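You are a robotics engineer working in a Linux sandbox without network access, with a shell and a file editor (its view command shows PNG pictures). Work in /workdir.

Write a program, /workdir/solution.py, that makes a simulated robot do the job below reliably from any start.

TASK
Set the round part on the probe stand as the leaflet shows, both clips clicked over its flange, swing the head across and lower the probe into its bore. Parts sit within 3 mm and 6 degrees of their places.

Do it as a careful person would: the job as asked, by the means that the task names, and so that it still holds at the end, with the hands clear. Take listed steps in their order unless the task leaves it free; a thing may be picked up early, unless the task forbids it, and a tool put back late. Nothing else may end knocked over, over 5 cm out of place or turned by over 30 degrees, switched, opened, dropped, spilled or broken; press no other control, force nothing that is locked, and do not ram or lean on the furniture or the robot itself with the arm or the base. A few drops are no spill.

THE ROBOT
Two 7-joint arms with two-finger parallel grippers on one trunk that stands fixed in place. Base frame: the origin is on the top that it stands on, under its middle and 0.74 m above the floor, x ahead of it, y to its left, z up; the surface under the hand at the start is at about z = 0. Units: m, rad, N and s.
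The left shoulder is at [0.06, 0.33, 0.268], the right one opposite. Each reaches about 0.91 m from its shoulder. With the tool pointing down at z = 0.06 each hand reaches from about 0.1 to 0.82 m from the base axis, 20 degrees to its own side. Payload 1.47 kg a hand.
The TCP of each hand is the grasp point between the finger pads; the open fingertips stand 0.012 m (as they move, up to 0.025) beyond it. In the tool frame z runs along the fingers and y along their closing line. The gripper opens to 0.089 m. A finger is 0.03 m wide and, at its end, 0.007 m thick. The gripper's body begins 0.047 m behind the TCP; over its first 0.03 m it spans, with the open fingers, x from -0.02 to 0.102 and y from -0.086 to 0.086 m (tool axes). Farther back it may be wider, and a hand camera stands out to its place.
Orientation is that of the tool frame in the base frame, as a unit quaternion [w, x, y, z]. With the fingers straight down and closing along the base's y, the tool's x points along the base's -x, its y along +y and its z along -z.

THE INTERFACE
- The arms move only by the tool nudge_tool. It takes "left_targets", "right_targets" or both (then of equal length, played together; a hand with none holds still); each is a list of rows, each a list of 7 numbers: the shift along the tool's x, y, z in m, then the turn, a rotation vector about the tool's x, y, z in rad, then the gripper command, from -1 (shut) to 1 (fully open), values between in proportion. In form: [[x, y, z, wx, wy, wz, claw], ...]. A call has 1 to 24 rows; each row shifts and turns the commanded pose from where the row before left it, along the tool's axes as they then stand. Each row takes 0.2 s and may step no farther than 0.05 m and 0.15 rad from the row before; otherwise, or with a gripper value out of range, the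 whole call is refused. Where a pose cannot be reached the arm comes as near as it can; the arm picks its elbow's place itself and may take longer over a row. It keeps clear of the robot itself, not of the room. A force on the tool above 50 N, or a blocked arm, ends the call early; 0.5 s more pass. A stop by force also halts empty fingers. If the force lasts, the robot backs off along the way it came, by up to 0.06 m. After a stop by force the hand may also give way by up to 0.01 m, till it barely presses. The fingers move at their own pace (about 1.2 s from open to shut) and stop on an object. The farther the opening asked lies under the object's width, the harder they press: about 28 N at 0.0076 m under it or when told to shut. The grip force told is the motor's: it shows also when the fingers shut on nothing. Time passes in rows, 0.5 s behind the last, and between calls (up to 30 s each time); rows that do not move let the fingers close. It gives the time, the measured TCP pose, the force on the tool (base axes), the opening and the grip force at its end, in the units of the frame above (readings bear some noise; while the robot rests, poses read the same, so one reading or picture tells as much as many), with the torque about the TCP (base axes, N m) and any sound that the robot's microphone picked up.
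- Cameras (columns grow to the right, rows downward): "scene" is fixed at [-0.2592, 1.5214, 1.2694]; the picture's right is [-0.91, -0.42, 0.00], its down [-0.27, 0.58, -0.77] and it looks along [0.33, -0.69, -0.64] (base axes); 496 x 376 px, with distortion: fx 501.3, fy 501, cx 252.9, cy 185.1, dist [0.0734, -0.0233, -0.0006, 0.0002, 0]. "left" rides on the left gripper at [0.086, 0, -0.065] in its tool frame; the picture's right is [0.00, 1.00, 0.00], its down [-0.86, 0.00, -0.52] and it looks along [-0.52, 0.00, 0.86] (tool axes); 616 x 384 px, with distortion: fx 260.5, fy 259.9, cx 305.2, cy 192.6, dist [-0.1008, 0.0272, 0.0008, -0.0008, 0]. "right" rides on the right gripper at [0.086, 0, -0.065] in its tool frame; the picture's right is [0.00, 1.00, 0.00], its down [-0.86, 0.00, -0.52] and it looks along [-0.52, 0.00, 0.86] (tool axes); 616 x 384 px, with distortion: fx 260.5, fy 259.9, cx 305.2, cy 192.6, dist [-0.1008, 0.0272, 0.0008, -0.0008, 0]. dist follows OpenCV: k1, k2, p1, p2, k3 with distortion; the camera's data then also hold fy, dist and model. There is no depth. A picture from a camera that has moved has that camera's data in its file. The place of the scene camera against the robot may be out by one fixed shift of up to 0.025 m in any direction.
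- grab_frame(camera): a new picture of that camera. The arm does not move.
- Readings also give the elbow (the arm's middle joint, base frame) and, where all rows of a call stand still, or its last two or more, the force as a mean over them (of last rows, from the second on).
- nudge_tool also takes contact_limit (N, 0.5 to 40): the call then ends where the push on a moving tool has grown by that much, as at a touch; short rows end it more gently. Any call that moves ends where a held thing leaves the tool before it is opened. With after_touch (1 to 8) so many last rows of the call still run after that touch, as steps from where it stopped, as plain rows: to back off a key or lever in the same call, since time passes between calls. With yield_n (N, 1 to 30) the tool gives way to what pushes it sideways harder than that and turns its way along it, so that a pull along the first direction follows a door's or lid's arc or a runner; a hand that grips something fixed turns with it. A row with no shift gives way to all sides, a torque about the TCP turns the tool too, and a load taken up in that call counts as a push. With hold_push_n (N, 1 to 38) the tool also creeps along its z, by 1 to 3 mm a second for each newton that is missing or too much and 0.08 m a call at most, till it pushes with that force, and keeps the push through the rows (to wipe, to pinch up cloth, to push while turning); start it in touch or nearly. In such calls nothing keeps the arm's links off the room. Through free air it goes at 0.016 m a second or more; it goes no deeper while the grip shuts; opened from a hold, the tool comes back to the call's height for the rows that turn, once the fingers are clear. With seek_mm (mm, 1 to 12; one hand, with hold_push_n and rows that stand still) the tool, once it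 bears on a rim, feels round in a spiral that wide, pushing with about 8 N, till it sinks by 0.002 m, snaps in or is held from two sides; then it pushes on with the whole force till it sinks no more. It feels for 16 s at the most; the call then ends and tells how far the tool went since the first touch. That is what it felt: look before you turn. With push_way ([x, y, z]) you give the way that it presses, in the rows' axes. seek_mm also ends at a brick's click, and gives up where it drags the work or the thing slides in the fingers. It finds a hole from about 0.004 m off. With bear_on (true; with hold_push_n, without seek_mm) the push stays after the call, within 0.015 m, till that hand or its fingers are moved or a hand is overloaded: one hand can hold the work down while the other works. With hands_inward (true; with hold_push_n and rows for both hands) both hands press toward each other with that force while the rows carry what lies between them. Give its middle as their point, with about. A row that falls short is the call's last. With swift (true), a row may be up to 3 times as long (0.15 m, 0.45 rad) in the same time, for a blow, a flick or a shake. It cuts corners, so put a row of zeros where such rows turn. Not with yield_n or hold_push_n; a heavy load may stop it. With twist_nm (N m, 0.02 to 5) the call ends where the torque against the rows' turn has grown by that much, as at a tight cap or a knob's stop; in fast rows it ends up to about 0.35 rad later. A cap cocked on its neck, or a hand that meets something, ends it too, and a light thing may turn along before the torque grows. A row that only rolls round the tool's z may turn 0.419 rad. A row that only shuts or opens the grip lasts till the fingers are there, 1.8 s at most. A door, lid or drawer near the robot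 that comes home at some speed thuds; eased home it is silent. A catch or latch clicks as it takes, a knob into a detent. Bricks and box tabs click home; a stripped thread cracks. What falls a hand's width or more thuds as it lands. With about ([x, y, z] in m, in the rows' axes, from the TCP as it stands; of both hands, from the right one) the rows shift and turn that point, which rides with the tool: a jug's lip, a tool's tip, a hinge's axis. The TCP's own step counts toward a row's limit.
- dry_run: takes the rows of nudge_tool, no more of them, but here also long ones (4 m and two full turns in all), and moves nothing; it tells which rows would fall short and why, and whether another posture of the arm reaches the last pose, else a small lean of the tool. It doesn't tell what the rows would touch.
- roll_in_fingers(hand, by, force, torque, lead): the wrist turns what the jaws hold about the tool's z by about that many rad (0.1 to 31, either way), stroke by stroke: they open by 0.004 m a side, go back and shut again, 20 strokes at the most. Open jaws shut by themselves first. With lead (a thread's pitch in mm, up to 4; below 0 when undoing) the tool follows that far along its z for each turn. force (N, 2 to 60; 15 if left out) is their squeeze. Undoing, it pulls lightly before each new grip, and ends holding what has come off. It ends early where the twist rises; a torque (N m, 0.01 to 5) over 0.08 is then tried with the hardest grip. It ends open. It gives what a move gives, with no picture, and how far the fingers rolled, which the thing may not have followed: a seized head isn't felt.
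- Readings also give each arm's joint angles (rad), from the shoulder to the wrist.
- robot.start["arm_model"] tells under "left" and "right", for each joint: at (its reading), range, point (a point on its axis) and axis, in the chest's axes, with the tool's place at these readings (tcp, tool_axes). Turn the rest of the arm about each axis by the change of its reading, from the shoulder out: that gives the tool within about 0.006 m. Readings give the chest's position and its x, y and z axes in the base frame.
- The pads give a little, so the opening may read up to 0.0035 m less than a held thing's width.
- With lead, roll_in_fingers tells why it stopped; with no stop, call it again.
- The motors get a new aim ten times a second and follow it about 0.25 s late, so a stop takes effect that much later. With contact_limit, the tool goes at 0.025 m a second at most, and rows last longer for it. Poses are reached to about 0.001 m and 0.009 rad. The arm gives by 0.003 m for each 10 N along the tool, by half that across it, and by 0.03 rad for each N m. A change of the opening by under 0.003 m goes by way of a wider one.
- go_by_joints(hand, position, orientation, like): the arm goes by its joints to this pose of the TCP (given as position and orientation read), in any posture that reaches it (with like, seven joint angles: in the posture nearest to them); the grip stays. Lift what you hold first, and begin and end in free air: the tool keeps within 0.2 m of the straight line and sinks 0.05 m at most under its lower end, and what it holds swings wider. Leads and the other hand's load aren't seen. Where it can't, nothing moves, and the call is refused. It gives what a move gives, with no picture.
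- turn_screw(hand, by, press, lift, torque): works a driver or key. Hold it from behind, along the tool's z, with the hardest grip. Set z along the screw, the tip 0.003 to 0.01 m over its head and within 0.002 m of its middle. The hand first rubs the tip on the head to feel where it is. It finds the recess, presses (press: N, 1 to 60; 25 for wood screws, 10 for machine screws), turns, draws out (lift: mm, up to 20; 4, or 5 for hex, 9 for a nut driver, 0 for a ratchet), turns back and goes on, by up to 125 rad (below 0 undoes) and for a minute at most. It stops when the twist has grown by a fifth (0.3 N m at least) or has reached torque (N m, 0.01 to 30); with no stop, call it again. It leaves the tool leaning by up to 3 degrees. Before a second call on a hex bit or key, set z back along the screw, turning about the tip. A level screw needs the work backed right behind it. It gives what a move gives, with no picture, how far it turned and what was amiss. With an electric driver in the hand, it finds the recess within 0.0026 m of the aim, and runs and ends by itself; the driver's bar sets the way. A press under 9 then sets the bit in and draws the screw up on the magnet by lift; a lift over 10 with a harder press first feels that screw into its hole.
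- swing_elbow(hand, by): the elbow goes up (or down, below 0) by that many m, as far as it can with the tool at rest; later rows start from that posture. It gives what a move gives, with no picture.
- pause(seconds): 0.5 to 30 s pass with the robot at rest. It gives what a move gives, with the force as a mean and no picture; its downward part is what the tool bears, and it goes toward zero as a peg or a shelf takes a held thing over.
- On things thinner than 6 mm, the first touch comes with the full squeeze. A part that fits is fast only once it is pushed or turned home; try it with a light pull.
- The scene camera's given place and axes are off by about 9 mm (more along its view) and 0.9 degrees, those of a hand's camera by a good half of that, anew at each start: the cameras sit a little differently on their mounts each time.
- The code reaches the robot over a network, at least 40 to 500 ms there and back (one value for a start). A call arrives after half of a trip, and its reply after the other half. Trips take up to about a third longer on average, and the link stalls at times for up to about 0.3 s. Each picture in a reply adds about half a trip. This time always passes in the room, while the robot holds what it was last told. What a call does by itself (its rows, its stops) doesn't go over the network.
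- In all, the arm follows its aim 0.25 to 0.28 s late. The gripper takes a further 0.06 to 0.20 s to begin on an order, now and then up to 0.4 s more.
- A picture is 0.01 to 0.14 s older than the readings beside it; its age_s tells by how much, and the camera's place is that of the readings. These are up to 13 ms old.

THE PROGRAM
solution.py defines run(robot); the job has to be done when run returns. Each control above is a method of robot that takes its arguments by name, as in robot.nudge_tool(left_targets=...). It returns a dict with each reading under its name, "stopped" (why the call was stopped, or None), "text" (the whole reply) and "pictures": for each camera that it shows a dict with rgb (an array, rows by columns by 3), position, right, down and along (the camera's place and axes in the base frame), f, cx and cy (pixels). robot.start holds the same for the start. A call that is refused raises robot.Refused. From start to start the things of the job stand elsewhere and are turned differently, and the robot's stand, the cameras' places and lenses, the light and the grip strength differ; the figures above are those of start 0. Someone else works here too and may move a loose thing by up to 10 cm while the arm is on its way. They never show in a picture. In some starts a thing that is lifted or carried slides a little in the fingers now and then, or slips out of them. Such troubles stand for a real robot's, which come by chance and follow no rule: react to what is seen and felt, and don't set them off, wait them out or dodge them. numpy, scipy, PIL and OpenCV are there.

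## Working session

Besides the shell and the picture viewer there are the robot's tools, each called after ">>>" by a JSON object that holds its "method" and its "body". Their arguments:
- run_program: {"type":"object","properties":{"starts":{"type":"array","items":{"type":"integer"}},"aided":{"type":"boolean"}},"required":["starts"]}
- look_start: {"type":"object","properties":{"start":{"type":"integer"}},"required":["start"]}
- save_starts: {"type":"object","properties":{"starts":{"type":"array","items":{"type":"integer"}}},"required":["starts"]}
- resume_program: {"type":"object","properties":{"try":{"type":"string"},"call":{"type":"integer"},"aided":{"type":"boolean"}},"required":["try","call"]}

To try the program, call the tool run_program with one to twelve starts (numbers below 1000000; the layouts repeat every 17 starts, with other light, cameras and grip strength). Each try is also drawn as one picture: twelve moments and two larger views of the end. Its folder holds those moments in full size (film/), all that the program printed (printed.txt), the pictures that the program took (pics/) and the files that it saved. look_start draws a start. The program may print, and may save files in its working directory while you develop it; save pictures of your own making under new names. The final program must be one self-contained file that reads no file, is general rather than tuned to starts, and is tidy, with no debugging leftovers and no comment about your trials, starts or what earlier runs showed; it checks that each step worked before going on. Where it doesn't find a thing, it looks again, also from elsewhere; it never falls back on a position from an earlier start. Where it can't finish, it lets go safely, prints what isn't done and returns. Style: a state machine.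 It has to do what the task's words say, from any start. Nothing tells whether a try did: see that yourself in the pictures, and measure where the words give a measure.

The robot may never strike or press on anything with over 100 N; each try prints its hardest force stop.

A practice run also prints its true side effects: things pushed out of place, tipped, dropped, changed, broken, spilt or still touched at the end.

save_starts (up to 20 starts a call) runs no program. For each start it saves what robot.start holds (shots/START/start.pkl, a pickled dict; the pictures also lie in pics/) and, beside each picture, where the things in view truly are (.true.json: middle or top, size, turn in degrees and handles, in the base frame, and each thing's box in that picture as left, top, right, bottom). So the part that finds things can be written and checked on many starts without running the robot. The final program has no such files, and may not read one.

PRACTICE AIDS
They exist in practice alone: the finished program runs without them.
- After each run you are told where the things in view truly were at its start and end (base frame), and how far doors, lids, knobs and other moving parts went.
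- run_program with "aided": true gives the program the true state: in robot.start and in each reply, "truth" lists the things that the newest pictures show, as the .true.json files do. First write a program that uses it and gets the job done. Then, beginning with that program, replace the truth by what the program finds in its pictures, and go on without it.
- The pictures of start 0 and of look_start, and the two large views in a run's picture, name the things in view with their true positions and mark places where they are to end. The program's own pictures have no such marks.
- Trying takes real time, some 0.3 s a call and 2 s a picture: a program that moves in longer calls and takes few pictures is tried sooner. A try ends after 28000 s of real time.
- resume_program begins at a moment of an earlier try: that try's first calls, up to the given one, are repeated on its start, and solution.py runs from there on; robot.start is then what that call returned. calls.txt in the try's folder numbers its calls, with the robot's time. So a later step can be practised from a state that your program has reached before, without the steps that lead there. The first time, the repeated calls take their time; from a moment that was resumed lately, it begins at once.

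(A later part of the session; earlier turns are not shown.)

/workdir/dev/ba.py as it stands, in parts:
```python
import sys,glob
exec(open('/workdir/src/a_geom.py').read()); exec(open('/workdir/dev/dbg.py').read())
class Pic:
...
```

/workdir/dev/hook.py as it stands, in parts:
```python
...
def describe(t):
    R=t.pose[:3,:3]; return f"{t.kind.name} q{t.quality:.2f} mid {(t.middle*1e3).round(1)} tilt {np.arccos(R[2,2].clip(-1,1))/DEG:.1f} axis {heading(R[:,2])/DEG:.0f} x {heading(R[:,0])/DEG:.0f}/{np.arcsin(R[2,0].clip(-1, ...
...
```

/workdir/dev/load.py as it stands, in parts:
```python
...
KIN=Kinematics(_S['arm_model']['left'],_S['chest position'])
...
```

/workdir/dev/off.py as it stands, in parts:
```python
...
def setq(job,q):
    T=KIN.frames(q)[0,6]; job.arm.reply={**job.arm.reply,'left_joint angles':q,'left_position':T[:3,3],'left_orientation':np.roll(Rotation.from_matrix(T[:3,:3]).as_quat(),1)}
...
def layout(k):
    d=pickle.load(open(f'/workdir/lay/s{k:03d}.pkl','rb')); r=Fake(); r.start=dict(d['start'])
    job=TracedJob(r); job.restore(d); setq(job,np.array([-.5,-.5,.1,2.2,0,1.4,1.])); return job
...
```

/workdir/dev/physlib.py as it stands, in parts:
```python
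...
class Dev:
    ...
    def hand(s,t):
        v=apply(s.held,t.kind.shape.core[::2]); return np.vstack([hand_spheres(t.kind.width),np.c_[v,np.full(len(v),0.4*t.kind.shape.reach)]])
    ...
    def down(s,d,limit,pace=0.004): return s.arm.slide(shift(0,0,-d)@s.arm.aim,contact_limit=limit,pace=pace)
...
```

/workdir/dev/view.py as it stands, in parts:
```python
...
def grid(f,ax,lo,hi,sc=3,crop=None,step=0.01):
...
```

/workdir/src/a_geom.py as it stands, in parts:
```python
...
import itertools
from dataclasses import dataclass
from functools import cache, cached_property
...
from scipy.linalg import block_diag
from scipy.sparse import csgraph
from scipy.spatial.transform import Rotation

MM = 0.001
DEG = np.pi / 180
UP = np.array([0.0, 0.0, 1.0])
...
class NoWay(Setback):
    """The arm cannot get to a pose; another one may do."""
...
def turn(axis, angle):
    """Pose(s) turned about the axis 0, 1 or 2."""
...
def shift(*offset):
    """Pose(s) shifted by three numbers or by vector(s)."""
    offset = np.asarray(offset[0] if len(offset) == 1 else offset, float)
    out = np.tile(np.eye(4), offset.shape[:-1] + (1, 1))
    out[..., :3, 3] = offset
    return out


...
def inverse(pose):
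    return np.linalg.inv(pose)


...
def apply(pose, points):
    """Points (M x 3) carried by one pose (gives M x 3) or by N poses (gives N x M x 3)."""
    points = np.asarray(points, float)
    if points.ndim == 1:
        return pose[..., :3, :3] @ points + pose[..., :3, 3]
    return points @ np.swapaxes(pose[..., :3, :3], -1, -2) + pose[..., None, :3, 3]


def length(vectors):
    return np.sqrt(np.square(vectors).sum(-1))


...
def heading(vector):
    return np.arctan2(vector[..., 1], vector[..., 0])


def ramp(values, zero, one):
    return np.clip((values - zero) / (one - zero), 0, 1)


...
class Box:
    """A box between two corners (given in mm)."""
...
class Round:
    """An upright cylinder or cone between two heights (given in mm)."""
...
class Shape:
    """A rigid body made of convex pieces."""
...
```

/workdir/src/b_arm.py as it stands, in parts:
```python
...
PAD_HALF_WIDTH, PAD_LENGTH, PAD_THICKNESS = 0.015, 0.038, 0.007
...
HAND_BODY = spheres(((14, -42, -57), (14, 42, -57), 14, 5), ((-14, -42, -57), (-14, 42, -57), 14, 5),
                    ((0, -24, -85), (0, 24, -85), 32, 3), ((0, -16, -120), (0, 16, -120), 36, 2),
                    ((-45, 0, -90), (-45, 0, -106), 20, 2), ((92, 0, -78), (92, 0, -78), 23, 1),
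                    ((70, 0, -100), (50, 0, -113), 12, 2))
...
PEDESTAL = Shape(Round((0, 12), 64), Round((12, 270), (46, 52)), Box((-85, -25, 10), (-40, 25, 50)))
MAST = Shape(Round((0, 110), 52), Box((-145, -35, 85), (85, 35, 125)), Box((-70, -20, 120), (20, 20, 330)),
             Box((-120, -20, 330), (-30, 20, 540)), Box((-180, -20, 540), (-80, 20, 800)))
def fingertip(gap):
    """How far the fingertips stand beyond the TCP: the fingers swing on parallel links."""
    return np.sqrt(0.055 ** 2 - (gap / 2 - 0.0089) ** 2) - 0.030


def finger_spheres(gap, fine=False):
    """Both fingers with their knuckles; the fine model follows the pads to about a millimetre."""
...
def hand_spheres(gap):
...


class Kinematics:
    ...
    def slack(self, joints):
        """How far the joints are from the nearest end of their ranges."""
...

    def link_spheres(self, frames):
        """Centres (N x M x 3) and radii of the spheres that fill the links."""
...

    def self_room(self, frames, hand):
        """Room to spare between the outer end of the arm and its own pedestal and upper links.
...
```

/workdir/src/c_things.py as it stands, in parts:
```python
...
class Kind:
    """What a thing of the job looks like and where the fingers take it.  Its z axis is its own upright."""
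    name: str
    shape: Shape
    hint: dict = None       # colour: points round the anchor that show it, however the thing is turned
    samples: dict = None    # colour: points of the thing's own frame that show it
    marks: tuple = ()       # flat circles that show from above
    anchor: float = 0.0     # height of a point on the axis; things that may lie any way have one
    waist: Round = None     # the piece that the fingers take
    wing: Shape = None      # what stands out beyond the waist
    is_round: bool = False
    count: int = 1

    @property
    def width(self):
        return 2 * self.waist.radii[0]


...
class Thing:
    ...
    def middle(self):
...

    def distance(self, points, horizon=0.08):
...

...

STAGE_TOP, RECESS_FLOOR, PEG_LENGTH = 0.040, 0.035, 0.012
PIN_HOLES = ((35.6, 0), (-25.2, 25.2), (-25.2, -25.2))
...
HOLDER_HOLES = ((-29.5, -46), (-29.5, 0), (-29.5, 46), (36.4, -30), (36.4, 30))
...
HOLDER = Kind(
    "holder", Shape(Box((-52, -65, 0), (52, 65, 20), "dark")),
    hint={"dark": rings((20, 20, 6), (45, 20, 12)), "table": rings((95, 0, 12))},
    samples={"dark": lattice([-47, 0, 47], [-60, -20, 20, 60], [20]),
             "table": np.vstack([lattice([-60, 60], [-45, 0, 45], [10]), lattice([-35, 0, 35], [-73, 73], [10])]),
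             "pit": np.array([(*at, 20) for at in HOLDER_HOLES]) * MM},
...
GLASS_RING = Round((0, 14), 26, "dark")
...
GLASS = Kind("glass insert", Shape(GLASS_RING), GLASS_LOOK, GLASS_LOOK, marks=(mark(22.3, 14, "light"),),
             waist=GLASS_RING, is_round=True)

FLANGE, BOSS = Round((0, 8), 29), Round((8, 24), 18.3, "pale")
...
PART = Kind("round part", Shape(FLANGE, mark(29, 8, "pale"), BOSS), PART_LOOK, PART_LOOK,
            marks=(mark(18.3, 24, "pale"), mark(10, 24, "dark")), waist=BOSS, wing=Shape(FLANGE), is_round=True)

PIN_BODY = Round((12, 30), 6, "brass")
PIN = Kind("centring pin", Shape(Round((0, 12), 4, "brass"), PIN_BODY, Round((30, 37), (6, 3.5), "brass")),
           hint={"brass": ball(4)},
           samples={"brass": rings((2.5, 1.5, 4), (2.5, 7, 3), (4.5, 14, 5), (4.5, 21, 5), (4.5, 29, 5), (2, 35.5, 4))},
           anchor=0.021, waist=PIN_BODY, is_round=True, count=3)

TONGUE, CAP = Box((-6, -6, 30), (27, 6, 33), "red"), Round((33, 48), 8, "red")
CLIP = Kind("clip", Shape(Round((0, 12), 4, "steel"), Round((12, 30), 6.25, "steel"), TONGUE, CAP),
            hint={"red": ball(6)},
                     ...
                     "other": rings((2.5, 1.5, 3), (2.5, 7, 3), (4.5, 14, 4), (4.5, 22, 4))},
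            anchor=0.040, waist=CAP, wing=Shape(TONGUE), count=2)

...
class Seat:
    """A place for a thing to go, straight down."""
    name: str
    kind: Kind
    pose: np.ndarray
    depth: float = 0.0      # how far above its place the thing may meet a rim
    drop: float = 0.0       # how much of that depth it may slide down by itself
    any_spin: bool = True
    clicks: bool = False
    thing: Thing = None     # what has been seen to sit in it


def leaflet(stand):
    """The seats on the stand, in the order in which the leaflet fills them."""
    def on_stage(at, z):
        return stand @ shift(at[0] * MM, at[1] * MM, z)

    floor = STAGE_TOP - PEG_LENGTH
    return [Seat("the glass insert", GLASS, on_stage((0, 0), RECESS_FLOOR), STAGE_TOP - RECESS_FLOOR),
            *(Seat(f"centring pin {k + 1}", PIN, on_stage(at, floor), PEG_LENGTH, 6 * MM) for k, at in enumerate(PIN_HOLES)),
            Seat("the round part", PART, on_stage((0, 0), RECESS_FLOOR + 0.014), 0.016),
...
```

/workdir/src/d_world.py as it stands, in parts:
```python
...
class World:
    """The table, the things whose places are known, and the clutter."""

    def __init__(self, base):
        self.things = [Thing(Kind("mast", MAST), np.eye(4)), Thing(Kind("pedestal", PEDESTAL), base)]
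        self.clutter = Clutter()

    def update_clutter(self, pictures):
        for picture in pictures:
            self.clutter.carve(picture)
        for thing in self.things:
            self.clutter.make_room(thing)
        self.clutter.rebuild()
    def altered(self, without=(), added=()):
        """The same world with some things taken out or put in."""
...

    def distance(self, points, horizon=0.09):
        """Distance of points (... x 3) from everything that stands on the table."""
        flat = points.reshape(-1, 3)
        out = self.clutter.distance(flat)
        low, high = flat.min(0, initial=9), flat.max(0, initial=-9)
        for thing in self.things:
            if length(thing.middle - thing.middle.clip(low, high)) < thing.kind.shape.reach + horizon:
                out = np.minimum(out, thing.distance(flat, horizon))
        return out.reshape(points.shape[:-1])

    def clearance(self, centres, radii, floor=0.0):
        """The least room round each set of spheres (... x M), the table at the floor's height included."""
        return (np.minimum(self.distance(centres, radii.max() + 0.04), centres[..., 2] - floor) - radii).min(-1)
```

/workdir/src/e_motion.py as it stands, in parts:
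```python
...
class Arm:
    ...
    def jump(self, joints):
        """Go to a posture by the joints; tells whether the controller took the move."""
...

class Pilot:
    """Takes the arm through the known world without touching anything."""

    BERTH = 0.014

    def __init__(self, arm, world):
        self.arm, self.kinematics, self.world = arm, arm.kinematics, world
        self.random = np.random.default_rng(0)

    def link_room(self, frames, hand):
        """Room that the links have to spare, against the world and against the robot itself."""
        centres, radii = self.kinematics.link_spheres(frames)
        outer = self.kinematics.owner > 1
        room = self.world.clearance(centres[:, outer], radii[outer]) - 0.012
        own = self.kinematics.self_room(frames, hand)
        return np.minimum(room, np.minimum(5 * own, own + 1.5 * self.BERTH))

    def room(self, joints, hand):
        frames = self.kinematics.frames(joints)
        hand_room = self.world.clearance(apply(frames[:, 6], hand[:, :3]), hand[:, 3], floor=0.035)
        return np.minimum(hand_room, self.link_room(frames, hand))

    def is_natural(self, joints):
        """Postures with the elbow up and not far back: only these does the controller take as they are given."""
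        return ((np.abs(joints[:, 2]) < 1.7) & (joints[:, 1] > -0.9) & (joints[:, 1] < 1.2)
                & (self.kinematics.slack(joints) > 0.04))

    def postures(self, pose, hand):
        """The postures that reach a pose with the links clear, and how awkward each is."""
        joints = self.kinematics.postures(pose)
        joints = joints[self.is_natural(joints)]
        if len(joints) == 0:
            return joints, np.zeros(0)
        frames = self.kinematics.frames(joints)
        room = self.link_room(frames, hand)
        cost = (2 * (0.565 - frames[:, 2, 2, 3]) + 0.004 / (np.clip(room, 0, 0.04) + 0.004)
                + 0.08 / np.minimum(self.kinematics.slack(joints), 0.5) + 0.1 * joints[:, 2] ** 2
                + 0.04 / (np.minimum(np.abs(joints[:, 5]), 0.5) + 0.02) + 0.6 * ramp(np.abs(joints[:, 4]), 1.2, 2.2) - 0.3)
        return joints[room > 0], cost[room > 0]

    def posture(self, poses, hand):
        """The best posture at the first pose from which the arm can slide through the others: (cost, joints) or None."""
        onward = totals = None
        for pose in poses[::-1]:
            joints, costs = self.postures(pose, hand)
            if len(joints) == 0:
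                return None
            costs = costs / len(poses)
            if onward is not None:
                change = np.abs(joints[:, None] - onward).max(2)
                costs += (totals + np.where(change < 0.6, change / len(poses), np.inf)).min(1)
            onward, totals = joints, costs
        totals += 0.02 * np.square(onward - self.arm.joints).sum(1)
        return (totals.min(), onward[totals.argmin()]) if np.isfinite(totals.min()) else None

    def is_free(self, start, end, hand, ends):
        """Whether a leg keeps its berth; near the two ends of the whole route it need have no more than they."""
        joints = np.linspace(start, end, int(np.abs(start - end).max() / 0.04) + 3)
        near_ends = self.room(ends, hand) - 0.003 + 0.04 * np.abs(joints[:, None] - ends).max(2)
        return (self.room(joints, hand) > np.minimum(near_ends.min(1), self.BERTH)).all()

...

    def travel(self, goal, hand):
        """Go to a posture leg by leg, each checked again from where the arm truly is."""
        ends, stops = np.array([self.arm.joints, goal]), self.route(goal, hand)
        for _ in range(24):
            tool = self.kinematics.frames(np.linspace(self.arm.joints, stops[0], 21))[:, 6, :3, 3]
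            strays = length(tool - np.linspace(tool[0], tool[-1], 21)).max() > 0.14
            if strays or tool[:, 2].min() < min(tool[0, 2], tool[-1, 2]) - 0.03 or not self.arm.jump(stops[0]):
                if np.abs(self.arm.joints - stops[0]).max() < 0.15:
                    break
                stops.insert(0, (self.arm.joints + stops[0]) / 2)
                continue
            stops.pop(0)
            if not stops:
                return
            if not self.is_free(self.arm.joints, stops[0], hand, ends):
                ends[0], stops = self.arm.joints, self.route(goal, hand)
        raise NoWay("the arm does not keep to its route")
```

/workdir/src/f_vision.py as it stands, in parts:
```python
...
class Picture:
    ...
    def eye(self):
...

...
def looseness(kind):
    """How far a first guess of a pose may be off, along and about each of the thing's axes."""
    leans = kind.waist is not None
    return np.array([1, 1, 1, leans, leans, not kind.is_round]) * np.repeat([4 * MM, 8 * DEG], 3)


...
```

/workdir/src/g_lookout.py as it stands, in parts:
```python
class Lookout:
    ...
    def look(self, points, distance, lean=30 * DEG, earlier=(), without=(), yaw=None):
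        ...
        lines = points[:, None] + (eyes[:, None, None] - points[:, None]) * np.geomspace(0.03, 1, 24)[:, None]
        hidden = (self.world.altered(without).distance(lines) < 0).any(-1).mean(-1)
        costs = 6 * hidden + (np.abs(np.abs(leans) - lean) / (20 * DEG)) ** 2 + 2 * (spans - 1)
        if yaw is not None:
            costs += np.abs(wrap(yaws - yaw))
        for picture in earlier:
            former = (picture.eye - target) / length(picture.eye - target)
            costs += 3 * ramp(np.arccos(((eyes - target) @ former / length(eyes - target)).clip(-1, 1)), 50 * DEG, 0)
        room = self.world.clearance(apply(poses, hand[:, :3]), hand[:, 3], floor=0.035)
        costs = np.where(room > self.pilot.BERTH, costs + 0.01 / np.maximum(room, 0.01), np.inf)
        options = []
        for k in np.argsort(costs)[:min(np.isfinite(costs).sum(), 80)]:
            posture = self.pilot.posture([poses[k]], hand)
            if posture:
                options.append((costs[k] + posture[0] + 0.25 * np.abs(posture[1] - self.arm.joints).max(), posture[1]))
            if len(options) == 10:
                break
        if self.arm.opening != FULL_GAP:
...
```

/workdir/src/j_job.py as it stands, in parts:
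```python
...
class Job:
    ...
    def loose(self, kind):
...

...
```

```bash
cd /workdir; cp -r src /tmp/src_old; python - <<'E'
import re
p='src/c_things.py'; s=open(p).read()
s=s.replace('''    waist: Round = None     # the piece that the fingers take
    wing: Shape = None      # what stands out beyond the waist
    is_round: bool = False
    count: int = 1

    @property
    def width(self):
        return 2 * self.waist.radii[0]
''','''    waists: tuple = ()      # the pieces that the fingers can take; only the first will do for seating it
    is_round: bool = False
    count: int = 1
''')
s=s.replace("waist=GLASS_RING,","waists=(GLASS_RING,),").replace("waist=BOSS, wing=Shape(FLANGE),","waists=(BOSS,),").replace("waist=PIN_BODY,","waists=(PIN_BODY,),")
s=s.replace('''TONGUE, CAP = Box((-6, -6, 30), (27, 6, 33), "red"), Round((33, 48), 8, "red")
CLIP = Kind("clip", Shape(Round((0, 12), 4, "steel"), Round((12, 30), 6.25, "steel"), TONGUE, CAP),''','''SHANK, CAP = Round((12, 30), 6.25, "steel"), Round((33, 48), 8, "red")
CLIP = Kind("clip", Shape(Round((0, 12), 4, "steel"), SHANK, Box((-6, -6, 30), (27, 6, 33), "red"), CAP),''')
s=s.replace("waist=CAP, wing=Shape(TONGUE),","waists=(CAP, SHANK),")
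s=s.replace('''    """A place for a thing to go, straight down."""''','''    """A place for a thing to go."""''')
open(p,'w').write(s)
p='src/f_vision.py'; s=open(p).read()
s=s.replace("leans = kind.waist is not None","leans = bool(kind.waists)")
open(p,'w').write(s)
p='src/d_world.py'; s=open(p).read()
s=s.replace('''        self.things = [Thing(Kind("mast", MAST), np.eye(4)), Thing(Kind("pedestal", PEDESTAL), base)]''','''        self.things = [Thing(Kind("mast", MAST), np.eye(4)), Thing(Kind("pedestal", PEDESTAL), base)]''')
s=s.replace('''        out = self.clutter.distance(flat)
''','''        out = np.minimum(self.clutter.distance(flat), np.minimum(self.FAR_SIDE - flat[:, 0], flat[:, 1] - self.RIGHT_SIDE))
''')
s=s.replace('''    """The table, the things whose places are known, and the clutter."""
''','''    """The table, the things whose places are known, and the clutter."""

    FAR_SIDE, RIGHT_SIDE = 0.72, -0.24      # beyond these are the wall and the other arm
''')
s=s.replace('''    def clearance(self, centres, radii, floor=0.0):
        """The least room round each set of spheres (... x M), the table at the floor's height included."""
        return (np.minimum(self.distance(centres, radii.max() + 0.04), centres[..., 2] - floor) - radii).min(-1)''','''    def clearance(self, centres, radii, table=0.0):
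        """The least room round each set of spheres (... x M), with the table taken to be at some height."""
        return (np.minimum(self.distance(centres, radii.max() + 0.04), centres[..., 2] - table) - radii).min(-1)''')
open(p,'w').write(s)

p='src/e_motion.py'; s=open(p).read()
i=s.index('class Pilot:')
s=s[:i]+'''class Pilot:
    """Takes the arm through the known world without touching anything."""

    def __init__(self, arm, world):
        self.arm, self.kinematics, self.world = arm, arm.kinematics, world
        self.random = np.random.default_rng(0)

    def hand_rooms(self, poses, hand):
        """The hand's room among the things and over the table (2 x N)."""
        centres = apply(poses, hand[:, :3])
        return self.world.clearance(centres, hand[:, 3], table=-1), (centres[..., 2] - hand[:, 3]).min(1)

    def link_rooms(self, frames, hand):
        """The links' room in the world, and the robot's room to itself (2 x N)."""
        centres, radii = self.kinematics.link_spheres(frames)
        outer = self.kinematics.owner > 1
        return self.world.clearance(centres[:, outer], radii[outer]), self.kinematics.self_room(frames, hand)

    def rooms(self, joints, hand):
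        frames = self.kinematics.frames(joints)
        return np.stack([*self.hand_rooms(frames[:, 6], hand), *self.link_rooms(frames, hand)], 1)

    def is_natural(self, joints):
        """Postures with the elbow up and not far back: only these does the controller take as they are given."""
        return ((np.abs(joints[:, 2]) < 1.7) & (joints[:, 1] > -0.9) & (joints[:, 1] < 1.2)
                & (self.kinematics.slack(joints) > 0.04))

    def postures(self, pose, hand):
        """The postures that reach a pose with the links clear, and how awkward each is."""
        joints = self.kinematics.postures(pose)
        joints = joints[self.is_natural(joints)]
        if len(joints) == 0:
            return joints, np.zeros(0)
        frames = self.kinematics.frames(joints)
        in_world, own = self.link_rooms(frames, hand)
        room = np.minimum(in_world - 0.012, np.minimum(5 * own, own + 0.02))
        cost = (2 * (0.565 - frames[:, 2, 2, 3]) + 0.004 / (np.clip(room, 0, 0.04) + 0.004)
                + 0.08 / np.minimum(self.kinematics.slack(joints), 0.5) + 0.1 * joints[:, 2] ** 2
                + 0.04 / (np.minimum(np.abs(joints[:, 5]), 0.5) + 0.02) + 0.6 * ramp(np.abs(joints[:, 4]), 1.2, 2.2) - 0.3)
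        return joints[room > 0], cost[room > 0]

'''+s[s.index('    def posture(self, poses'):s.index('    def is_free(')]+'''    def travel(self, goal, hand):
        """Go to a posture leg by leg, each checked again from where the arm truly is."""
        route = Route(self, goal, hand)
        for _ in range(48):
            stop = route.stops[0]
            tool = self.kinematics.frames(np.linspace(self.arm.joints, stop, 21))[:, 6, :3, 3]
            strays = length(tool - np.linspace(tool[0], tool[-1], 21)).max() > 0.14
            if strays or tool[:, 2].min() < min(tool[0, 2], tool[-1, 2]) - 0.03 or not self.arm.jump(stop):
                if np.abs(self.arm.joints - stop).max() < 0.15:
                    break
                route.stops.insert(0, (self.arm.joints + stop) / 2)
                continue
            route.stops.pop(0)
            if not route.stops:
                return
            if not route.goes_on_from(self.arm.joints):
                route = Route(self, goal, hand)
        raise NoWay("the arm does not keep to its route")


class Route:
    """Stops from the arm's posture to a goal: a tree of clear legs grows from each end until the two meet.

    The four kinds of room (see Pilot.rooms) each have a berth.  Near an end that is tighter, less will do.
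    """

    BERTHS, WIDENING = np.array([0.016, 0.047, 0.028, 0.003]), np.array([0.08, 0.25, 0.08, 0.02])
    LEVERS, STEP = np.array([0.6, 0.6, 0.5, 0.5, 0.3, 0.3, 0.15]), 0.012

    def __init__(self, pilot, goal, hand):
        self.pilot, self.hand, self.ends = pilot, hand, np.array([pilot.arm.joints, goal])
        self.least, self.haste = pilot.rooms(self.ends, hand) - MM, 1.0
        self.nodes, self.parents, self.sides = self.ends, np.array([-1, -1]), np.array([0, 1])
        path = self.ends if self.are_open(self.ends[:1], self.ends[1:])[0] else self.search()
        self.stops = list(self.shortened(self.shortened(path[::-1])[::-1])[1:])

    def span(self, starts, ends):
        return length((starts - ends) * self.LEVERS)

    def is_clear(self, joints, tolerance):
        away = self.haste * self.span(joints[:, None], self.ends)[..., None]
        need = np.maximum(self.least + self.WIDENING * away, np.minimum(self.least + 0.4 * away, 0)).min(1)
        return (self.pilot.rooms(joints, self.hand) > np.minimum(need, self.BERTHS) - tolerance).all(1)

    def advance(self, starts, targets, tolerance=0.0):
        """How far each straight leg stays clear."""
        reached, going = starts.copy(), np.arange(len(starts))
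        while len(going):
            here, there = reached[going, None], targets[going, None]
            shares = np.minimum(np.arange(1, 9) * self.STEP / (self.span(here, there) + 1e-9), 1)
            joints = here + shares[..., None] * (there - here)
            count = self.is_clear(joints.reshape(-1, 7), tolerance).reshape(-1, 8).cumprod(1).sum(1)
            reached[going[count > 0]] = joints[count > 0, count[count > 0] - 1]
            going = going[(count == 8) & (shares[:, -1] < 1)]
        return reached

    def are_open(self, starts, targets, tolerance=0.0):
        return self.span(self.advance(starts, targets, tolerance), targets) < 1e-6

    def goes_on_from(self, joints):
        return self.are_open(joints[None], self.stops[0][None], 3 * MM)[0]

    def ways_out(self, joints):
        """Postures like this one with the tool drawn back, upward or both."""
        pose, found = self.pilot.kinematics.frames(joints)[0, 6], [joints]
        for back, up in ((0.05, 0), (0.1, 0), (0, 0.06), (0.06, 0.06), (0, 0.15), (0.1, 0.12), (0, 0.28), (0.1, 0.22)):
            options = self.pilot.kinematics.postures(shift(0, 0, up) @ pose @ shift(0, 0, -back))
            if len(options) and pose[2, 3] + up < 0.45:
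                found.append(options[np.square(options - joints).sum(1).argmin()])
        return np.array(found)

    def samples(self, side, spread):
        """Postures round one tree, some of them toward the other."""
        random, own, other = self.pilot.random, self.nodes[self.sides == side], self.nodes[self.sides != side]
        along = random.uniform(-1, 0.7, (80, 1)).clip(0)
        joints = random.choice(own, 80) * (1 - along) + random.choice(other, 80) * along
        joints += random.normal(size=joints.shape) * random.uniform(0.1, 1, along.shape) * spread
        return joints[self.pilot.kinematics.frames(joints)[:, 6, 2, 3] < 0.55]

    def grow(self, side, targets):
        """Extend one tree toward the targets; gives the node that comes nearest to each."""
        own = np.flatnonzero(self.sides == side)
        nearest = own[self.span(targets[:, None], self.nodes[own]).argmin(1)]
        reached = self.advance(self.nodes[nearest], targets)
        moved = self.span(reached, self.nodes[nearest]) > 0
        self.parents = np.concatenate([self.parents, nearest[moved]])
        self.sides = np.concatenate([self.sides, np.full(moved.sum(), side)])
        nearest[moved] = len(self.nodes) + np.arange(moved.sum())
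        self.nodes = np.vstack([self.nodes, reached[moved]])
        return nearest

    def branch(self, node):
        """The postures from a node's root to it."""
        return [] if node < 0 else self.branch(self.parents[node]) + [self.nodes[node]]

    def search(self):
        for k in range(160):
            side, self.haste = k % 2, np.interp(k, (40, 100), (1, 0.25))
            targets = self.ways_out(self.ends[side]) if k < 2 else self.samples(side, min(0.2 + 0.03 * k, 0.9))
            tips = self.grow(side, targets[self.pilot.is_natural(targets)][:24])
            paths = [np.array(self.branch(a)[:-1] + self.branch(b)[::-1])
                     for a, b in zip(tips, self.grow(1 - side, self.nodes[tips]))
                     if self.span(self.nodes[a], self.nodes[b]) < 1e-6]
            if paths:
                return min(paths, key=lambda path: self.span(path[:-1], path[1:]).sum())[::1 - 2 * side]
        raise NoWay("no clear way for the arm")

    def shortened(self, path):
        """The path with each leg led as far along it as is clear."""
        points = np.vstack([np.linspace(a, b, 4)[:-1] for a, b in zip(path, path[1:])] + [path[-1:]])
        kept = [0]
        while kept[-1] < len(points) - 1:
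            later = points[kept[-1] + 1:]
            is_open = self.are_open(np.tile(points[kept[-1]], (len(later), 1)), later)
            kept.append(kept[-1] + 1 + np.flatnonzero(is_open).max(initial=0))
        return points[kept]
'''
open(p,'w').write(s)

p='src/g_lookout.py'; s=open(p).read()
s=s.replace('''        room = self.world.clearance(apply(poses, hand[:, :3]), hand[:, 3], floor=0.035)
        costs = np.where(room > self.pilot.BERTH,''','''        room = self.world.clearance(apply(poses, hand[:, :3]), hand[:, 3], table=0.035)
        costs = np.where(room > 0.014,''')
open(p,'w').write(s)
p='src/a_geom.py'; s=open(p).read()
s=s.replace("from scipy.sparse import csgraph\n","").replace("from dataclasses import dataclass","from dataclasses import dataclass, replace")
open(p,'w').write(s)
E
cat > src/h_grasp.py <<'E'


# ---------------------------------------------------------------- choosing grips

SPINS = np.arange(24) * 15 * DEG
SLANTS = np.array([0, 30, -30, 55, -55, 78, -78]) * DEG


@dataclass
class Holds:
    """Tool poses in a thing's frame that pinch one of its waists (spins x holds), and how unsure each hold is."""
    kind: Kind
    width: float
    poses: np.ndarray
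    costs: np.ndarray = 0.0

    @property
    def wings(self):
        """The pieces that stand out beyond the waist."""
        return [piece for piece in self.kind.shape.pieces if length(piece.vertices[:, :2]).max() > self.width / 2 + MM]


def holds_on(thing, waist, steepest):
    """The holds with the tool tilted by up to so many degrees from the thing's axis; some close level."""
    tilts, across, along = (grid.ravel() for grid in np.meshgrid(
        np.arange(-steepest, min(steepest + 1, 180), 10) * DEG, np.arange(-24, 25, 3) * MM,
        np.arange(-12, 20, 1.5) * MM, indexing="ij"))
    width, (low, high) = 2 * waist.radii[0], waist.heights
    tip = fingertip(width)
    poses = shift(0, 0, (low + high) / 2) @ turn(1, np.pi + tilts) @ shift(np.stack([across, 0 * across, along - tip], 1))
    line = apply(inverse(poses), np.linspace(low + MM, high - MM, 30)[:, None] * UP)
    inside = np.minimum(PAD_HALF_WIDTH - np.abs(line[..., 0]), tip - line[..., 2])
    bite = np.sqrt(ramp(inside, 0.5 * MM, 5 * MM)).mean(1) * (high - low - 2 * MM)
    costs = (7 * MM / np.maximum(bite, MM)) ** 2 + 0.3 * (across / PAD_HALF_WIDTH) ** 2
    spins, keep = SPINS + (0 if thing.is_upright else heading(thing.pose[2, :2])), bite > 3 * MM
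    return Holds(thing.kind, width, turn(2, spins)[:, None] @ poses[keep], costs[keep])


@dataclass
class Access:
    """One way for the hand to come to a thing or to its seat."""
    grip: np.ndarray        # the tool's pose there
    lift: np.ndarray        # the straight way from there into free air
    joints: np.ndarray      # the posture at the end of that way
    hold: np.ndarray        # the tool's pose in the thing's frame
    width: float
    opening: float


class Accesses:
    """All the ways to have the fingers on a thing at one pose, with a cost for each spin and hold.

    The fingertips are checked for all of them at once, the hand and the arm only for those that come into question.
    A thing that may drop into its seat is held higher by as much as keeps the fingertips off the rim.
    """

    def __init__(self, pilot, world, holds, pose, play=3 * MM, slants=SLANTS, drop=0.0):
        self.pilot, self.holds, self.slants, self.examined = pilot, holds, slants, set()
        self.others, self.outline = world, apply(pose, holds.kind.shape.vertices[::2])
        self.world = world.altered(added=[Thing(Kind("wings", Shape(*holds.wings)), pose)] if holds.wings else [])
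        self.opening = holds.width + 2 * play
        self.opened, self.shut = finger_spheres(self.opening, fine=True), finger_spheres(holds.width, fine=True)
        self.tilts = np.round(heading(holds.poses[0][:, 2, [0, 2]]), 2)
        self.grips, self.lifts = pose @ holds.poses, np.zeros(holds.poses.shape[:2] + (3,))
        tips = self.shut[(self.shut[:, 3] < 2 * MM) & (np.abs(self.shut[:, 0]) > 0.013)]
        raised = np.clip(pose[2, 3] + PEG_LENGTH + 3 * MM - self.lowest(tips), 0, drop)
        self.grips[..., 2, 3] += raised
        above_table = np.minimum(self.lowest(tips), self.lowest(HAND_BODY) - 5 * MM)
        self.room = self.room_left(self.grips, np.minimum(above_table, 0.02), ((tips, MM),))
        self.costs = 0.3 * (np.arccos(-self.grips[..., 2, 2].clip(-1, 1)) / (45 * DEG)) ** 2 + 100 * raised
        self.costs += self.tightness(self.room)

    @staticmethod
    def tightness(room):
        return np.where(room > 0, 1.2 * MM / (np.abs(room) + 0.4 * MM), np.inf)

    def lowest(self, part):
        return (self.grips[..., 2, :3] @ part[:, :3].T - part[:, 3]).min(-1) + self.grips[..., 2, 3]

    def room_left(self, grips, room, parts):
        """What is left of the room once some more parts of the hand, each with its berth, have been checked."""
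        room = room.copy()
        for part, berth in parts:
            left = room > 0
            if left.any():
                room[left] = np.minimum(room[left], self.world.clearance(apply(grips[left], part[:, :3]), part[:, 3]) - berth)
        return room

    def can_leave(self, lift):
        """Whether the thing itself comes no nearer to its neighbours on this way."""
        room = self.others.distance(self.outline + np.linspace(0, 1, 7)[:, None, None] * lift).min(1)
        return room.min() > min(room[0] - MM, 4 * MM)

    def examine(self, group):
        """Check the whole hand and its ways out for the holds of one spin and tilt."""
        grips = self.grips[group]
        room = self.room_left(grips, self.room[group], ((HAND_BODY, 4 * MM), (self.opened, MM), (self.shut, MM)))
        lifts, best = np.zeros((len(grips), 3)), np.full(len(grips), np.inf)
        level = np.cross(UP, grips[0, :3, 1])
        level /= length(level) + 1e-9
        for slant in self.slants:
            lift = np.cos(slant) * np.cross(grips[0, :3, 1], level) + np.sin(slant) * level
            lift, extra = lift * (0.045 + 0.02 * abs(np.sin(slant))), 0.3 * slant ** 2
            left = np.where(self.tightness(room) + extra < best, room, 0)
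            if not (left > 0).any() or lift[2] < 0.01 or not self.can_leave(lift):
                continue
            for share, berth in ((1, 7 * MM), (0.7, 4 * MM), (0.4, 4 * MM), (0.2, 4 * MM)):
                left = self.room_left(shift(share * lift) @ grips, left, ((HAND_BODY, berth), (self.opened, MM)))
            costs = self.tightness(left) + extra
            lifts[costs < best], best = lift, np.minimum(costs, best)
        self.lifts[group] = lifts
        self.costs[group] += best - self.tightness(self.room[group])

    def checked(self, spin, hold):
        """The access, if all has been checked for it; otherwise one more check is made, which may raise its cost."""
        tilt = self.tilts[hold]
        group = spin, (self.tilts == tilt) & np.isfinite(self.costs[spin])
        if (spin, tilt, "hand") not in self.examined:
            self.examined.add((spin, tilt, "hand"))
            return self.examine(group)
        grip, lift = self.grips[spin, hold], self.lifts[spin, hold]
        posture = self.pilot.posture([shift(lift) @ grip, grip], hand_spheres(self.opening))
        if posture and (spin, tilt, "arm") in self.examined:
            return Access(grip, lift, posture[1], self.holds.poses[spin, hold], self.holds.width, self.opening)
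        self.examined.add((spin, tilt, "arm"))
        self.costs[group] += max(posture[0] - 0.5, 0) if posture else np.inf
        return None

    def best(self):
        """The cheapest access, if there is any."""
        while np.isfinite(self.costs.min()):
            access = self.checked(*np.unravel_index(self.costs.argmin(), self.costs.shape))
            if access:
                return access
        return None


def accesses_to(seat, pilot, world, holds):
    """A thing goes straight down into a hole; onto the table it may come at a slant."""
    return Accesses(pilot, world, holds, seat.pose, slants=SLANTS[:1] if seat.depth else SLANTS, drop=seat.drop)


@dataclass
class Transfer:
    cost: float
    pick: Access
    put: Access
    goal: Seat


def best_transfer(picks, puts, goal, limit):
    """The cheapest pair of accesses with one hold; None if there is none under the limit."""
    while True:
        totals = picks.costs + (puts.costs.min(0) if goal.any_spin else puts.costs) + picks.holds.costs
        spin, hold = np.unravel_index(totals.argmin(), totals.shape)
        if not totals[spin, hold] < limit:
            return None
        pick = picks.checked(spin, hold)
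        put = pick and puts.checked(puts.costs[:, hold].argmin() if goal.any_spin else spin, hold)
        if put:
            return Transfer(totals[spin, hold], pick, put, goal)


class Planner:
    """Chooses the next move of a thing: to its seat, upright into the holder, or to a better place on the table."""

    LIMIT, FAIR, HOLDER_TOLL = 16.0, 5.0, 0.7

    def __init__(self, pilot, thing, seat, play):
        self.pilot, self.world, self.thing, self.play = pilot, pilot.world.altered([thing]), thing, play
        self.holds = holds_on(thing, thing.kind.waists[0], 90)
        goals = [(0.0, seat)]
        if thing.kind.anchor and not thing.is_upright:
            goals += [(self.HOLDER_TOLL, hole) for holder in self.world.things if holder.kind is HOLDER
                      for hole in holes_of(holder, thing.kind) if not any(map(hole.is_taken_by, self.world.things))]
        self.goals = [(toll, goal, accesses_to(goal, pilot, self.world, self.holds)) for toll, goal in goals]

    def best(self):
        direct = self.onward(self.thing.pose, self.LIMIT)
        if direct and direct.cost < self.FAIR:
            return direct
        return self.detour(direct.cost if direct else 1.5 * self.LIMIT) or direct

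    def onward(self, pose, limit):
        """The best transfer from a pose into a hole."""
        picks, best = Accesses(self.pilot, self.world, self.holds, pose, self.play), None
        for toll, goal, puts in self.goals:
            transfer = best_transfer(picks, puts, goal, limit - toll)
            if transfer:
                limit = transfer.cost = transfer.cost + toll
                best = transfer
        return best

    def open_spots(self):
        """A few open places on the table that the arm reaches with ease."""
        spots = self.world.clutter.ground[::2, ::2].reshape(-1, 3)
        low, high = (self.world.distance(spots + z * UP, 0.16) for z in (0.015, 0.16))
        reach = length(spots - self.pilot.kinematics.base[:3, 3])
        costs = (3 * ramp(low, 0.08, 0.04) + 2 * ramp(high, 0.16, 0.06) + 3 * ramp(reach, 0.3, 0.16)
                 + 3 * ramp(reach, 0.42, 0.56) + 2 * length(spots - self.thing.middle))
        costs[low < self.thing.kind.shape.reach + 0.008] = np.inf
        for _ in range(3):
            if np.isfinite(costs.min()):
                yield spots[costs.argmin()]
                costs[length(spots - spots[costs.argmin()]) < 0.08] = np.inf

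    def resting_places(self):
        """Seats on the table with the thing lying as it does now, its top end more or less toward the arm."""
        thing = self.thing
        centred = shift(-thing.middle * [1, 1, 0]) @ thing.pose
        for spot in self.open_spots():
            if thing.is_upright and thing.kind.is_round:
                yield Seat("the table", thing.kind, shift(spot) @ centred)
                continue
            toward_arm = heading(self.pilot.kinematics.base[:3, 3] - spot) - heading(thing.pose[:3, 2])
            for aside in np.array([0, 45, -45, 90, -90]) * DEG:
                yield Seat("the table", thing.kind, shift(spot) @ turn(2, toward_arm + aside) @ centred, any_spin=False)

    def detour(self, limit):
        """The best transfer to a place on the table from which there is a good way on."""
        thing, best, picks = self.thing, None, []
        for waist in thing.kind.waists:
            holds = holds_on(thing, waist, 90 if thing.is_upright else 180)
            picks.append(Accesses(self.pilot, self.world, holds, thing.pose, self.play))
        picks = [accesses for accesses in picks if accesses.best()]
        for goal in self.resting_places() if picks else ():
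            onward = self.onward(goal.pose, min(limit - 1.5, self.LIMIT))
            for accesses in picks if onward else ():
                puts = accesses_to(goal, self.pilot, self.world, accesses.holds)
                transfer = best_transfer(accesses, puts, goal, limit - onward.cost)
                if transfer:
                    best, limit = transfer, transfer.cost + onward.cost
            if best and onward and onward.cost < 0.7 * self.FAIR:
                break
        return best
E
python - <<'E'
p='/workdir/src/c_things.py'; s=open(p).read()
s=s.replace('''    thing: Thing = None     # what has been seen to sit in it

''','''    thing: Thing = None     # what has been seen to sit in it

    def is_taken_by(self, thing):
        return thing.distance(apply(self.pose, [[0, 0, self.depth + 5 * MM]]))[0] < 3 * MM


def holes_of(holder, kind):
    return [Seat("the holder", kind, holder.pose @ shift(x * MM, y * MM, HOLDER_TOP - PEG_LENGTH), PEG_LENGTH, 6 * MM)
            for x, y in HOLDER_HOLES]

''')
s=s.replace("STAGE_TOP, RECESS_FLOOR, PEG_LENGTH = 0.040, 0.035, 0.012","STAGE_TOP, RECESS_FLOOR, HOLDER_TOP, PEG_LENGTH = 0.040, 0.035, 0.020, 0.012")
open(p,'w').write(s)
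E
cat > dev/plan1.py <<'E'
exec(open('/workdir/dev/off.py').read())
lean=lambda a: round(np.arccos(-a.grip[2,2])/DEG)
slant=lambda a: (f"~{np.arccos(a.lift[2]/length(a.lift))/DEG:.0f}" if a.lift[2]<0.04 else '')+('F' if abs(a.joints[4])>1.6 else '')
def routed(job,q,hand):
    t0=time.process_time()
    try: r=Route(job.pilot,q,hand); s=f"{len(r.stops)}"+(f"({len(r.nodes)}n)" if len(r.nodes)>150 else '')
    except NoWay: s='NOWAY'
    setq(job,q); return s
def plan_layout(k):
    job=layout(k); out=[]
    for seat in job.seats:
        kind=seat.kind; t0=time.process_time(); s=kind.name[:4]
        if not job.loose(kind): continue
        thing=min(job.loose(kind),key=lambda t:-0.5*t.is_upright-0.3*t.quality)
        for _ in range(4):
            tr=Planner(job.pilot,thing,seat,4*MM).best() or Planner(job.pilot,thing,seat,2.5*MM).best()
            if not tr: s+=f" NONE{(thing.middle[:2]*1e3).round()}"; break
            g=tr.goal; s+=f" {'S' if g is seat else 'H' if g.depth else 'T'+str((g.pose[:2,3]*1e3).round())}{tr.cost:.1f} {lean(tr.pick)}{slant(tr.pick)}/{lean(tr.put)}{slant(tr.put)}"
            if tr.pick.width==0.0125: s+=' shank'
            s+=' r'+routed(job,tr.pick.joints,hand_spheres(tr.pick.opening)); job.world.things.remove(thing)
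            core=apply(inverse(tr.pick.hold),kind.shape.core[::2]); s+=','+routed(job,tr.put.joints,np.vstack([hand_spheres(tr.pick.width),np.insert(core,3,0.4*kind.shape.reach,1)]))
            thing.pose=g.pose.copy(); job.world.things.append(thing)
            if g is seat: break
            if g.depth and not kind.is_round: thing.pose=tr.put.grip@inverse(tr.put.hold); thing.pose[2,3]=g.pose[2,3]
        out.append(s+f" {time.process_time()-t0:.0f}s"); thing.pose=seat.pose; seat.thing=thing
    print(k,' | '.join(out),flush=True)
if __name__=='__main__':
    for k in map(int,sys.argv[1:]): plan_layout(k)
E
export OMP_NUM_THREADS=1; (timeout 560 python dev/plan1.py 1 6 0 > /tmp/a 2>&1 &  timeout 560 python dev/plan1.py 2 7 5 > /tmp/b 2>&1; wait); cat /tmp/a /tmp/b
```

```text
1 glas S5.1 1/0F r1,4(222n) 10s | cent S1.8 22/20F r4,3 17s | cent S1.7 31/30 r2,2 30s | cent S1.3 20/20 r2,3 7s | roun NONE[413. 451.] 7s | clip H5.1 8F/80 r3,5(178n) S2.1 10/10 r2,4 57s | clip T[351.  12.]1.9 3/3 shank r2,2 H4.0 7/80 r2,3 S1.5 10/10 r2,2 61s
6 glas S5.6 19/20 r2,4 11s | cent S1.9 18/20F r2,3 19s | cent S1.4 2/0F r2,3 8s | cent S1.7 20/20 r2,3 7s | roun NONE[354. 500.] 6s | clip T[406.  85.]1.9 1/1 r3,2 H4.4 59/30 r2,2 S1.6 0/0 r1,3 54s | clip T[404.  57.]9.0 23F/23 shank r6(230n),4 S1.9 11/40 r2,2 33s
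0 glas T[144. 648.]2.9 40/40 r2,2 S4.0 0/0 r1,2 4s | cent NONE[ 81. 405.] 19s | cent S0.9 2/0 r2,3 1s | cent NONE[161. 370.] 5s | roun S1.6 9/10 r1,2 3s | clip S3.8 56/30 r3,3 7s | clip T[145. 628.]4.3 21F/21 r4(179n),5(225n) H5.5 9/80 r2,3 S1.6 10/10 r2,2 45s
2 glas S5.6 1F/0F r1,3 13s | cent S1.8 22/20F r3,3 24s | cent S1.9 30/30 r4,2 20s | cent S1.3 18/20 r2,2 6s | roun S4.4 39~78F/40 r5(212n),4(227n) 6s | clip T[421.  41.]2.7 1F/1 r2,5(194n) H5.1 59/30 r3,4 S2.0 20/20 r1,3 80s | clip H4.4 8/80 r3,3 S1.5 10/10 r2,2 39s
7 glas S4.0 0/0 r2,2 1s | cent S1.2 18/20 r3,3 16s | cent S1.4 31/30 r1,2 24s | cent S1.1 11/10 r1,2 11s | roun S3.3 40~55/40 r3,4(156n) 5s | clip S4.6 4F/90 r3(188n),3 4s | clip H5.1 6/80 r3,3 S1.6 0/0 r1,2 26s
/workdir/dev/plan1.py:2: RuntimeWarning: invalid value encountered in arccos
  lean=lambda a: round(np.arccos(-a.grip[2,2])/DEG)
Traceback (most recent call last):
  File "/workdir/dev/plan1.py", line 28, in <module>
    for k in map(int,sys.argv[1:]): plan_layout(k)
                                    ~~~~~~~~~~~^^^
  File "/workdir/dev/plan1.py", line 18, in plan_layout
    g=tr.goal; s+=f" {'S' if g is seat else 'H' if g.depth else 'T'+str((g.pose[:2,3]*1e3).round())}{tr.cost:.1f} {lean(tr.pick)}{slant(tr.pick)}/{lean(tr.put)}{slant(tr.put)}"
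                                                                                                                                                   ~~~~^^^^^^^^
  File "/workdir/dev/plan1.py", line 2, in <lambda>
    lean=lambda a: round(np.arccos(-a.grip[2,2])/DEG)
                   ~~~~~^^^^^^^^^^^^^^^^^^^^^^^^^^^^^
ValueError: cannot convert float NaN to integer
```

```bash
cd /workdir; sed -i 's/np.arccos(-a.grip\[2,2\])/np.arccos(-a.grip[2,2].clip(-1,1))/' dev/plan1.py; cat > dev/why.py <<'E'
exec(open('/workdir/dev/off.py').read())
def why(job,kind,at,play=2.5*MM,w=0,n_show=4):
    thing=min(job.loose(kind),key=lambda t:length(t.middle[:2]*1e3-at)); world=job.world.altered([thing]); holds=holds_on(thing,kind.waists[w],90 if thing.is_upright else 180)
    A=Accesses(job.pilot,world,holds,thing.pose,play); print('==',describe(thing))
    f=lambda m: f"{len({(s,A.tilts[h]) for s,h in zip(*np.nonzero(m))})}"
    m0=A.room>0; s='tips '+f(m0)
    r=A.room_left(A.grips,A.room,((A.opened,MM),(A.shut,MM))); s+=' fingers '+f(r>0)
    body=np.full(r.shape,-1.); body[r>0]=A.world.clearance(apply(A.grips[r>0],HAND_BODY[:,:3]),HAND_BODY[:,3]); s+=' body '+f(body>4*MM)+' body0 '+f(body>0)
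    G={}
    for sp,h in zip(*np.nonzero(body>-8*MM)):
        if (sp,A.tilts[h]) not in G or body[sp,h]>body[sp,G[sp,A.tilts[h]]]: G[sp,A.tilts[h]]=h
    ex=[]
    for (sp,t),h in G.items():
        q=KIN.postures(A.grips[sp,h])
        if len(q):
            nat=job.pilot.is_natural(q); w_,own=job.pilot.link_rooms(KIN.frames(q),hand_spheres(A.opening)); w_=w_-0.012
            A.examine((sp,(A.tilts==t)&np.isfinite(A.costs[sp]))); way=np.isfinite(A.costs[sp,A.tilts==t]).any()
            sc=np.minimum(own,w_)-0.02*~nat; i=sc.argmax(); z=A.grips[sp,h,:3,2]
            cs=apply(A.grips[sp,h],HAND_BODY[:,:3]); j=(A.world.distance(cs)-HAND_BODY[:,3]).argmin(); who=min([(t_.distance(cs[j:j+1])[0],t_.kind.name) for t_ in A.world.things]+[(A.world.clutter.distance(cs[j:j+1])[0],'clutter')])[1]
            ex.append((min(sc[i],body[sp,h]-4*MM),f"lean {np.arccos(-z[2].clip(-1,1))/DEG:.0f} toward {heading(z)/DEG:.0f} cam {'up' if A.grips[sp,h,2,0]>0 else 'down'} body {body[sp,h]*1e3:.0f} ({j} {who}) own {own[i]*1e3:.0f} links {w_[i]*1e3:.0f} nat {nat[i]} way {way} room {r[sp,h]*1e3:.1f} q {q[i].round(1)}"))
    print(s)
    for _,e in sorted(ex,reverse=True)[:n_show]: print('   ',e)
if __name__=='__main__':
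    for k,kind,at in [(1,PART,(413,451)),(6,PART,(354,500)),(0,PIN,(81,405)),(0,PIN,(161,370))]: why(layout(k),kind,at,n_show=7)
E
OMP_NUM_THREADS=1 python dev/why.py; cat dev/maps.py
```

```text
== round part q0.82 mid [412.7 450.8  11.9] tilt 0.6 axis 11 x 47/-1
tips 286 fingers 286 body 11 body0 34
    lean 21 toward -148 cam down body 6 (15 head) own 112 links 3 nat True way False room 0.6 q [ 0.8  1.1 -1.4  2.1  1.1  1.5 -0.6]
    lean 20 toward 139 cam up body 6 (18 head) own 112 links 3 nat True way False room 0.6 q [-0.1  0.7 -0.   1.8  2.8 -1.  -0.6]
    lean 30 toward 138 cam up body 4 (18 head) own 118 links 4 nat True way False room 0.7 q [-1.1  0.5  1.   2.2 -0.9  1.2  2.9]
    lean 30 toward 138 cam down body 3 (15 head) own 118 links 9 nat True way False room 6.1 q [-1.3  0.8  1.3  2.2 -1.1  1.5 -0.1]
    lean 30 toward 123 cam up body 4 (18 head) own 112 links -1 nat True way False room 0.3 q [ 0.3  0.8 -0.4  1.8  2.9 -0.9 -0.9]
    lean 31 toward -163 cam down body 2 (17 clutter) own 113 links 21 nat True way False room 7.4 q [ 0.8  1.1 -1.3  2.   0.8  1.6 -0.7]
    lean 21 toward -163 cam down body 1 (17 clutter) own 116 links 12 nat True way False room 1.5 q [-0.   0.3 -0.3  2.2  0.1  1.  -0.1]
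== round part q0.89 mid [354.3 500.1  11.8] tilt 1.6 axis 137 x -92/1
tips 279 fingers 278 body 1 body0 3
    lean 62 toward -47 cam up body -4 (17 head) own 112 links 5 nat True way False room 2.2 q [-0.7  0.4 -0.4  2.4  1.2  1.3 -2.9]
    lean 42 toward -47 cam down body -5 (15 head) own 103 links 27 nat True way False room 1.6 q [ 0.3  0.5 -1.3  2.6  1.3  1.3  0.4]
    lean 62 toward -33 cam up body -7 (17 head) own 93 links -7 nat True way False room 2.2 q [-0.9  0.3 -0.2  2.6  1.3  1.2 -2.9]
    lean 42 toward -33 cam down body -8 (15 head) own 45 links 25 nat True way False room 1.6 q [-1.6  0.1  0.7  2.7  1.2  0.7  0.6]
    lean 39 toward -151 cam down body -1 (15 head) own 113 links -21 nat True way False room 1.6 q [ 0.5  1.1 -1.3  2.   0.8  1.7 -0.7]
    lean 69 toward -167 cam up body 2 (17 head) own 86 links -35 nat True way False room 0.3 q [-0.2  1.  -0.2  1.5 -0.1  1.9  2.9]
    lean 59 toward -151 cam up body -2 (17 head) own 99 links -48 nat True way False room 2.2 q [ 0.2  1.1 -1.   1.6  0.5  1.9  2.6]
== centring pin q0.91 mid [ 81.1 404.9  18.9] tilt 1.2 axis 21 x -160/1
tips 301 fingers 165 body 74 body0 88
    lean 30 toward -72 cam down body 33 (15 pedestal) own 6 links 28 nat True way True room 9.6 q [-1.5 -0.5 -0.2  3.1  0.   1.   0.2]
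    lean 50 toward -86 cam up body 29 (17 pedestal) own 5 links 21 nat True way True room 4.2 q [-1.2  0.7 -0.4  2.4 -2.9 -1.  -0.2]
    lean 51 toward -131 cam up body 29 (16 stand) own 5 links 28 nat True way True room 4.2 q [-2.6  1.   1.4  2.7 -0.8  1.6 -2.4]
    lean 30 toward -87 cam down body 31 (15 pedestal) own 5 links 28 nat True way True room 12.6 q [-1.4 -0.5 -0.1  3.1  0.   1.   0.2]
    lean 50 toward -71 cam up body 28 (17 pedestal) own 4 links 28 nat True way True room 1.0 q [-0.2  0.6 -1.4  2.8  0.6  1.3  2.8]
    lean 70 toward -85 cam up body 12 (15 round part) own 3 links 28 nat True way True room 6.8 q [-0.2  1.1 -1.1  2.5  0.7  1.8  2.4]
    lean 30 toward -57 cam down body 27 (5 pedestal) own 3 links 28 nat True way True room 4.4 q [-1.  -0.8 -1.2  3.1 -0.7  1.2  0.8]
== centring pin q0.86 mid [160.8 369.9   3.5] tilt 84.1 axis 121 x -153/-34
tips 8 fingers 0 body 0 body0 0
exec(open('/workdir/dev/off.py').read())
def leaflets(run):
    L={}
    for f in glob.glob(f'/workdir/runs/{run}/v00*.pkl'):
        T=pickle.load(open(f,'rb'))['truth']
        for t in (T['things'] if isinstance(T,dict) else T or []):
            if 'leaflet' in t['name']: L[round(t['centre'][1],1)]=t
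    return list(L.values())
def mapimg(run,i=-1,raw=False,k=2):
    job=offline(run,last(run,i)); c=job.world.clutter
    h=c.heights if raw else (c.field<0).sum(2)*c.CELL
    im=cv2.resize(cv2.applyColorMap((h/0.28*255).astype(np.uint8),cv2.COLORMAP_JET),None,fx=k,fy=k,interpolation=0)
    worst=[]
    for t in leaflets(run):
        T=shift(t['centre'][0],t['centre'][1],0)@turn(2,(t['yaw']+90)*DEG)
        P=apply(T,np.array([[-.0965,-.21,0],[.0965,-.21,0],[.0965,.21,0],[-.0965,.21,0]]))
        cv2.polylines(im,[(((P-c.CORNER)/c.CELL+.5)*k)[:,1::-1].astype(np.int32)],True,(255,255,255),1)
        u=np.linspace(0,1,20)[:,None,None]; B=np.array([-.0965,0,0])*(1-u)+np.array([.06,0,.265])*u+np.linspace(-.21,.21,30)[:,None]*[0,1,0]
        B=apply(T,B.reshape(-1,3)); B=B[(B[:,1]>-0.28)&(B[:,1]<1.05)]
        if len(B): worst.append(round(c.distance(B).max()*1e3))
    im=im[::-1,::-1].copy(); cv2.putText(im,run[-2:]+str(worst),(3,im.shape[0]-8),0,0.5,(255,255,255),1); return im
if __name__=='__main__':
    sheet([mapimg('022_start26',raw=True),mapimg('022_start28',raw=True)]+[mapimg(r,i) for r,i in (('022_start26',-1),('022_start28',-1),('022_start26',0),('021_start18',-1),('021_start19',-1),('021_start25',-1),('022_start33',0))],3)
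```

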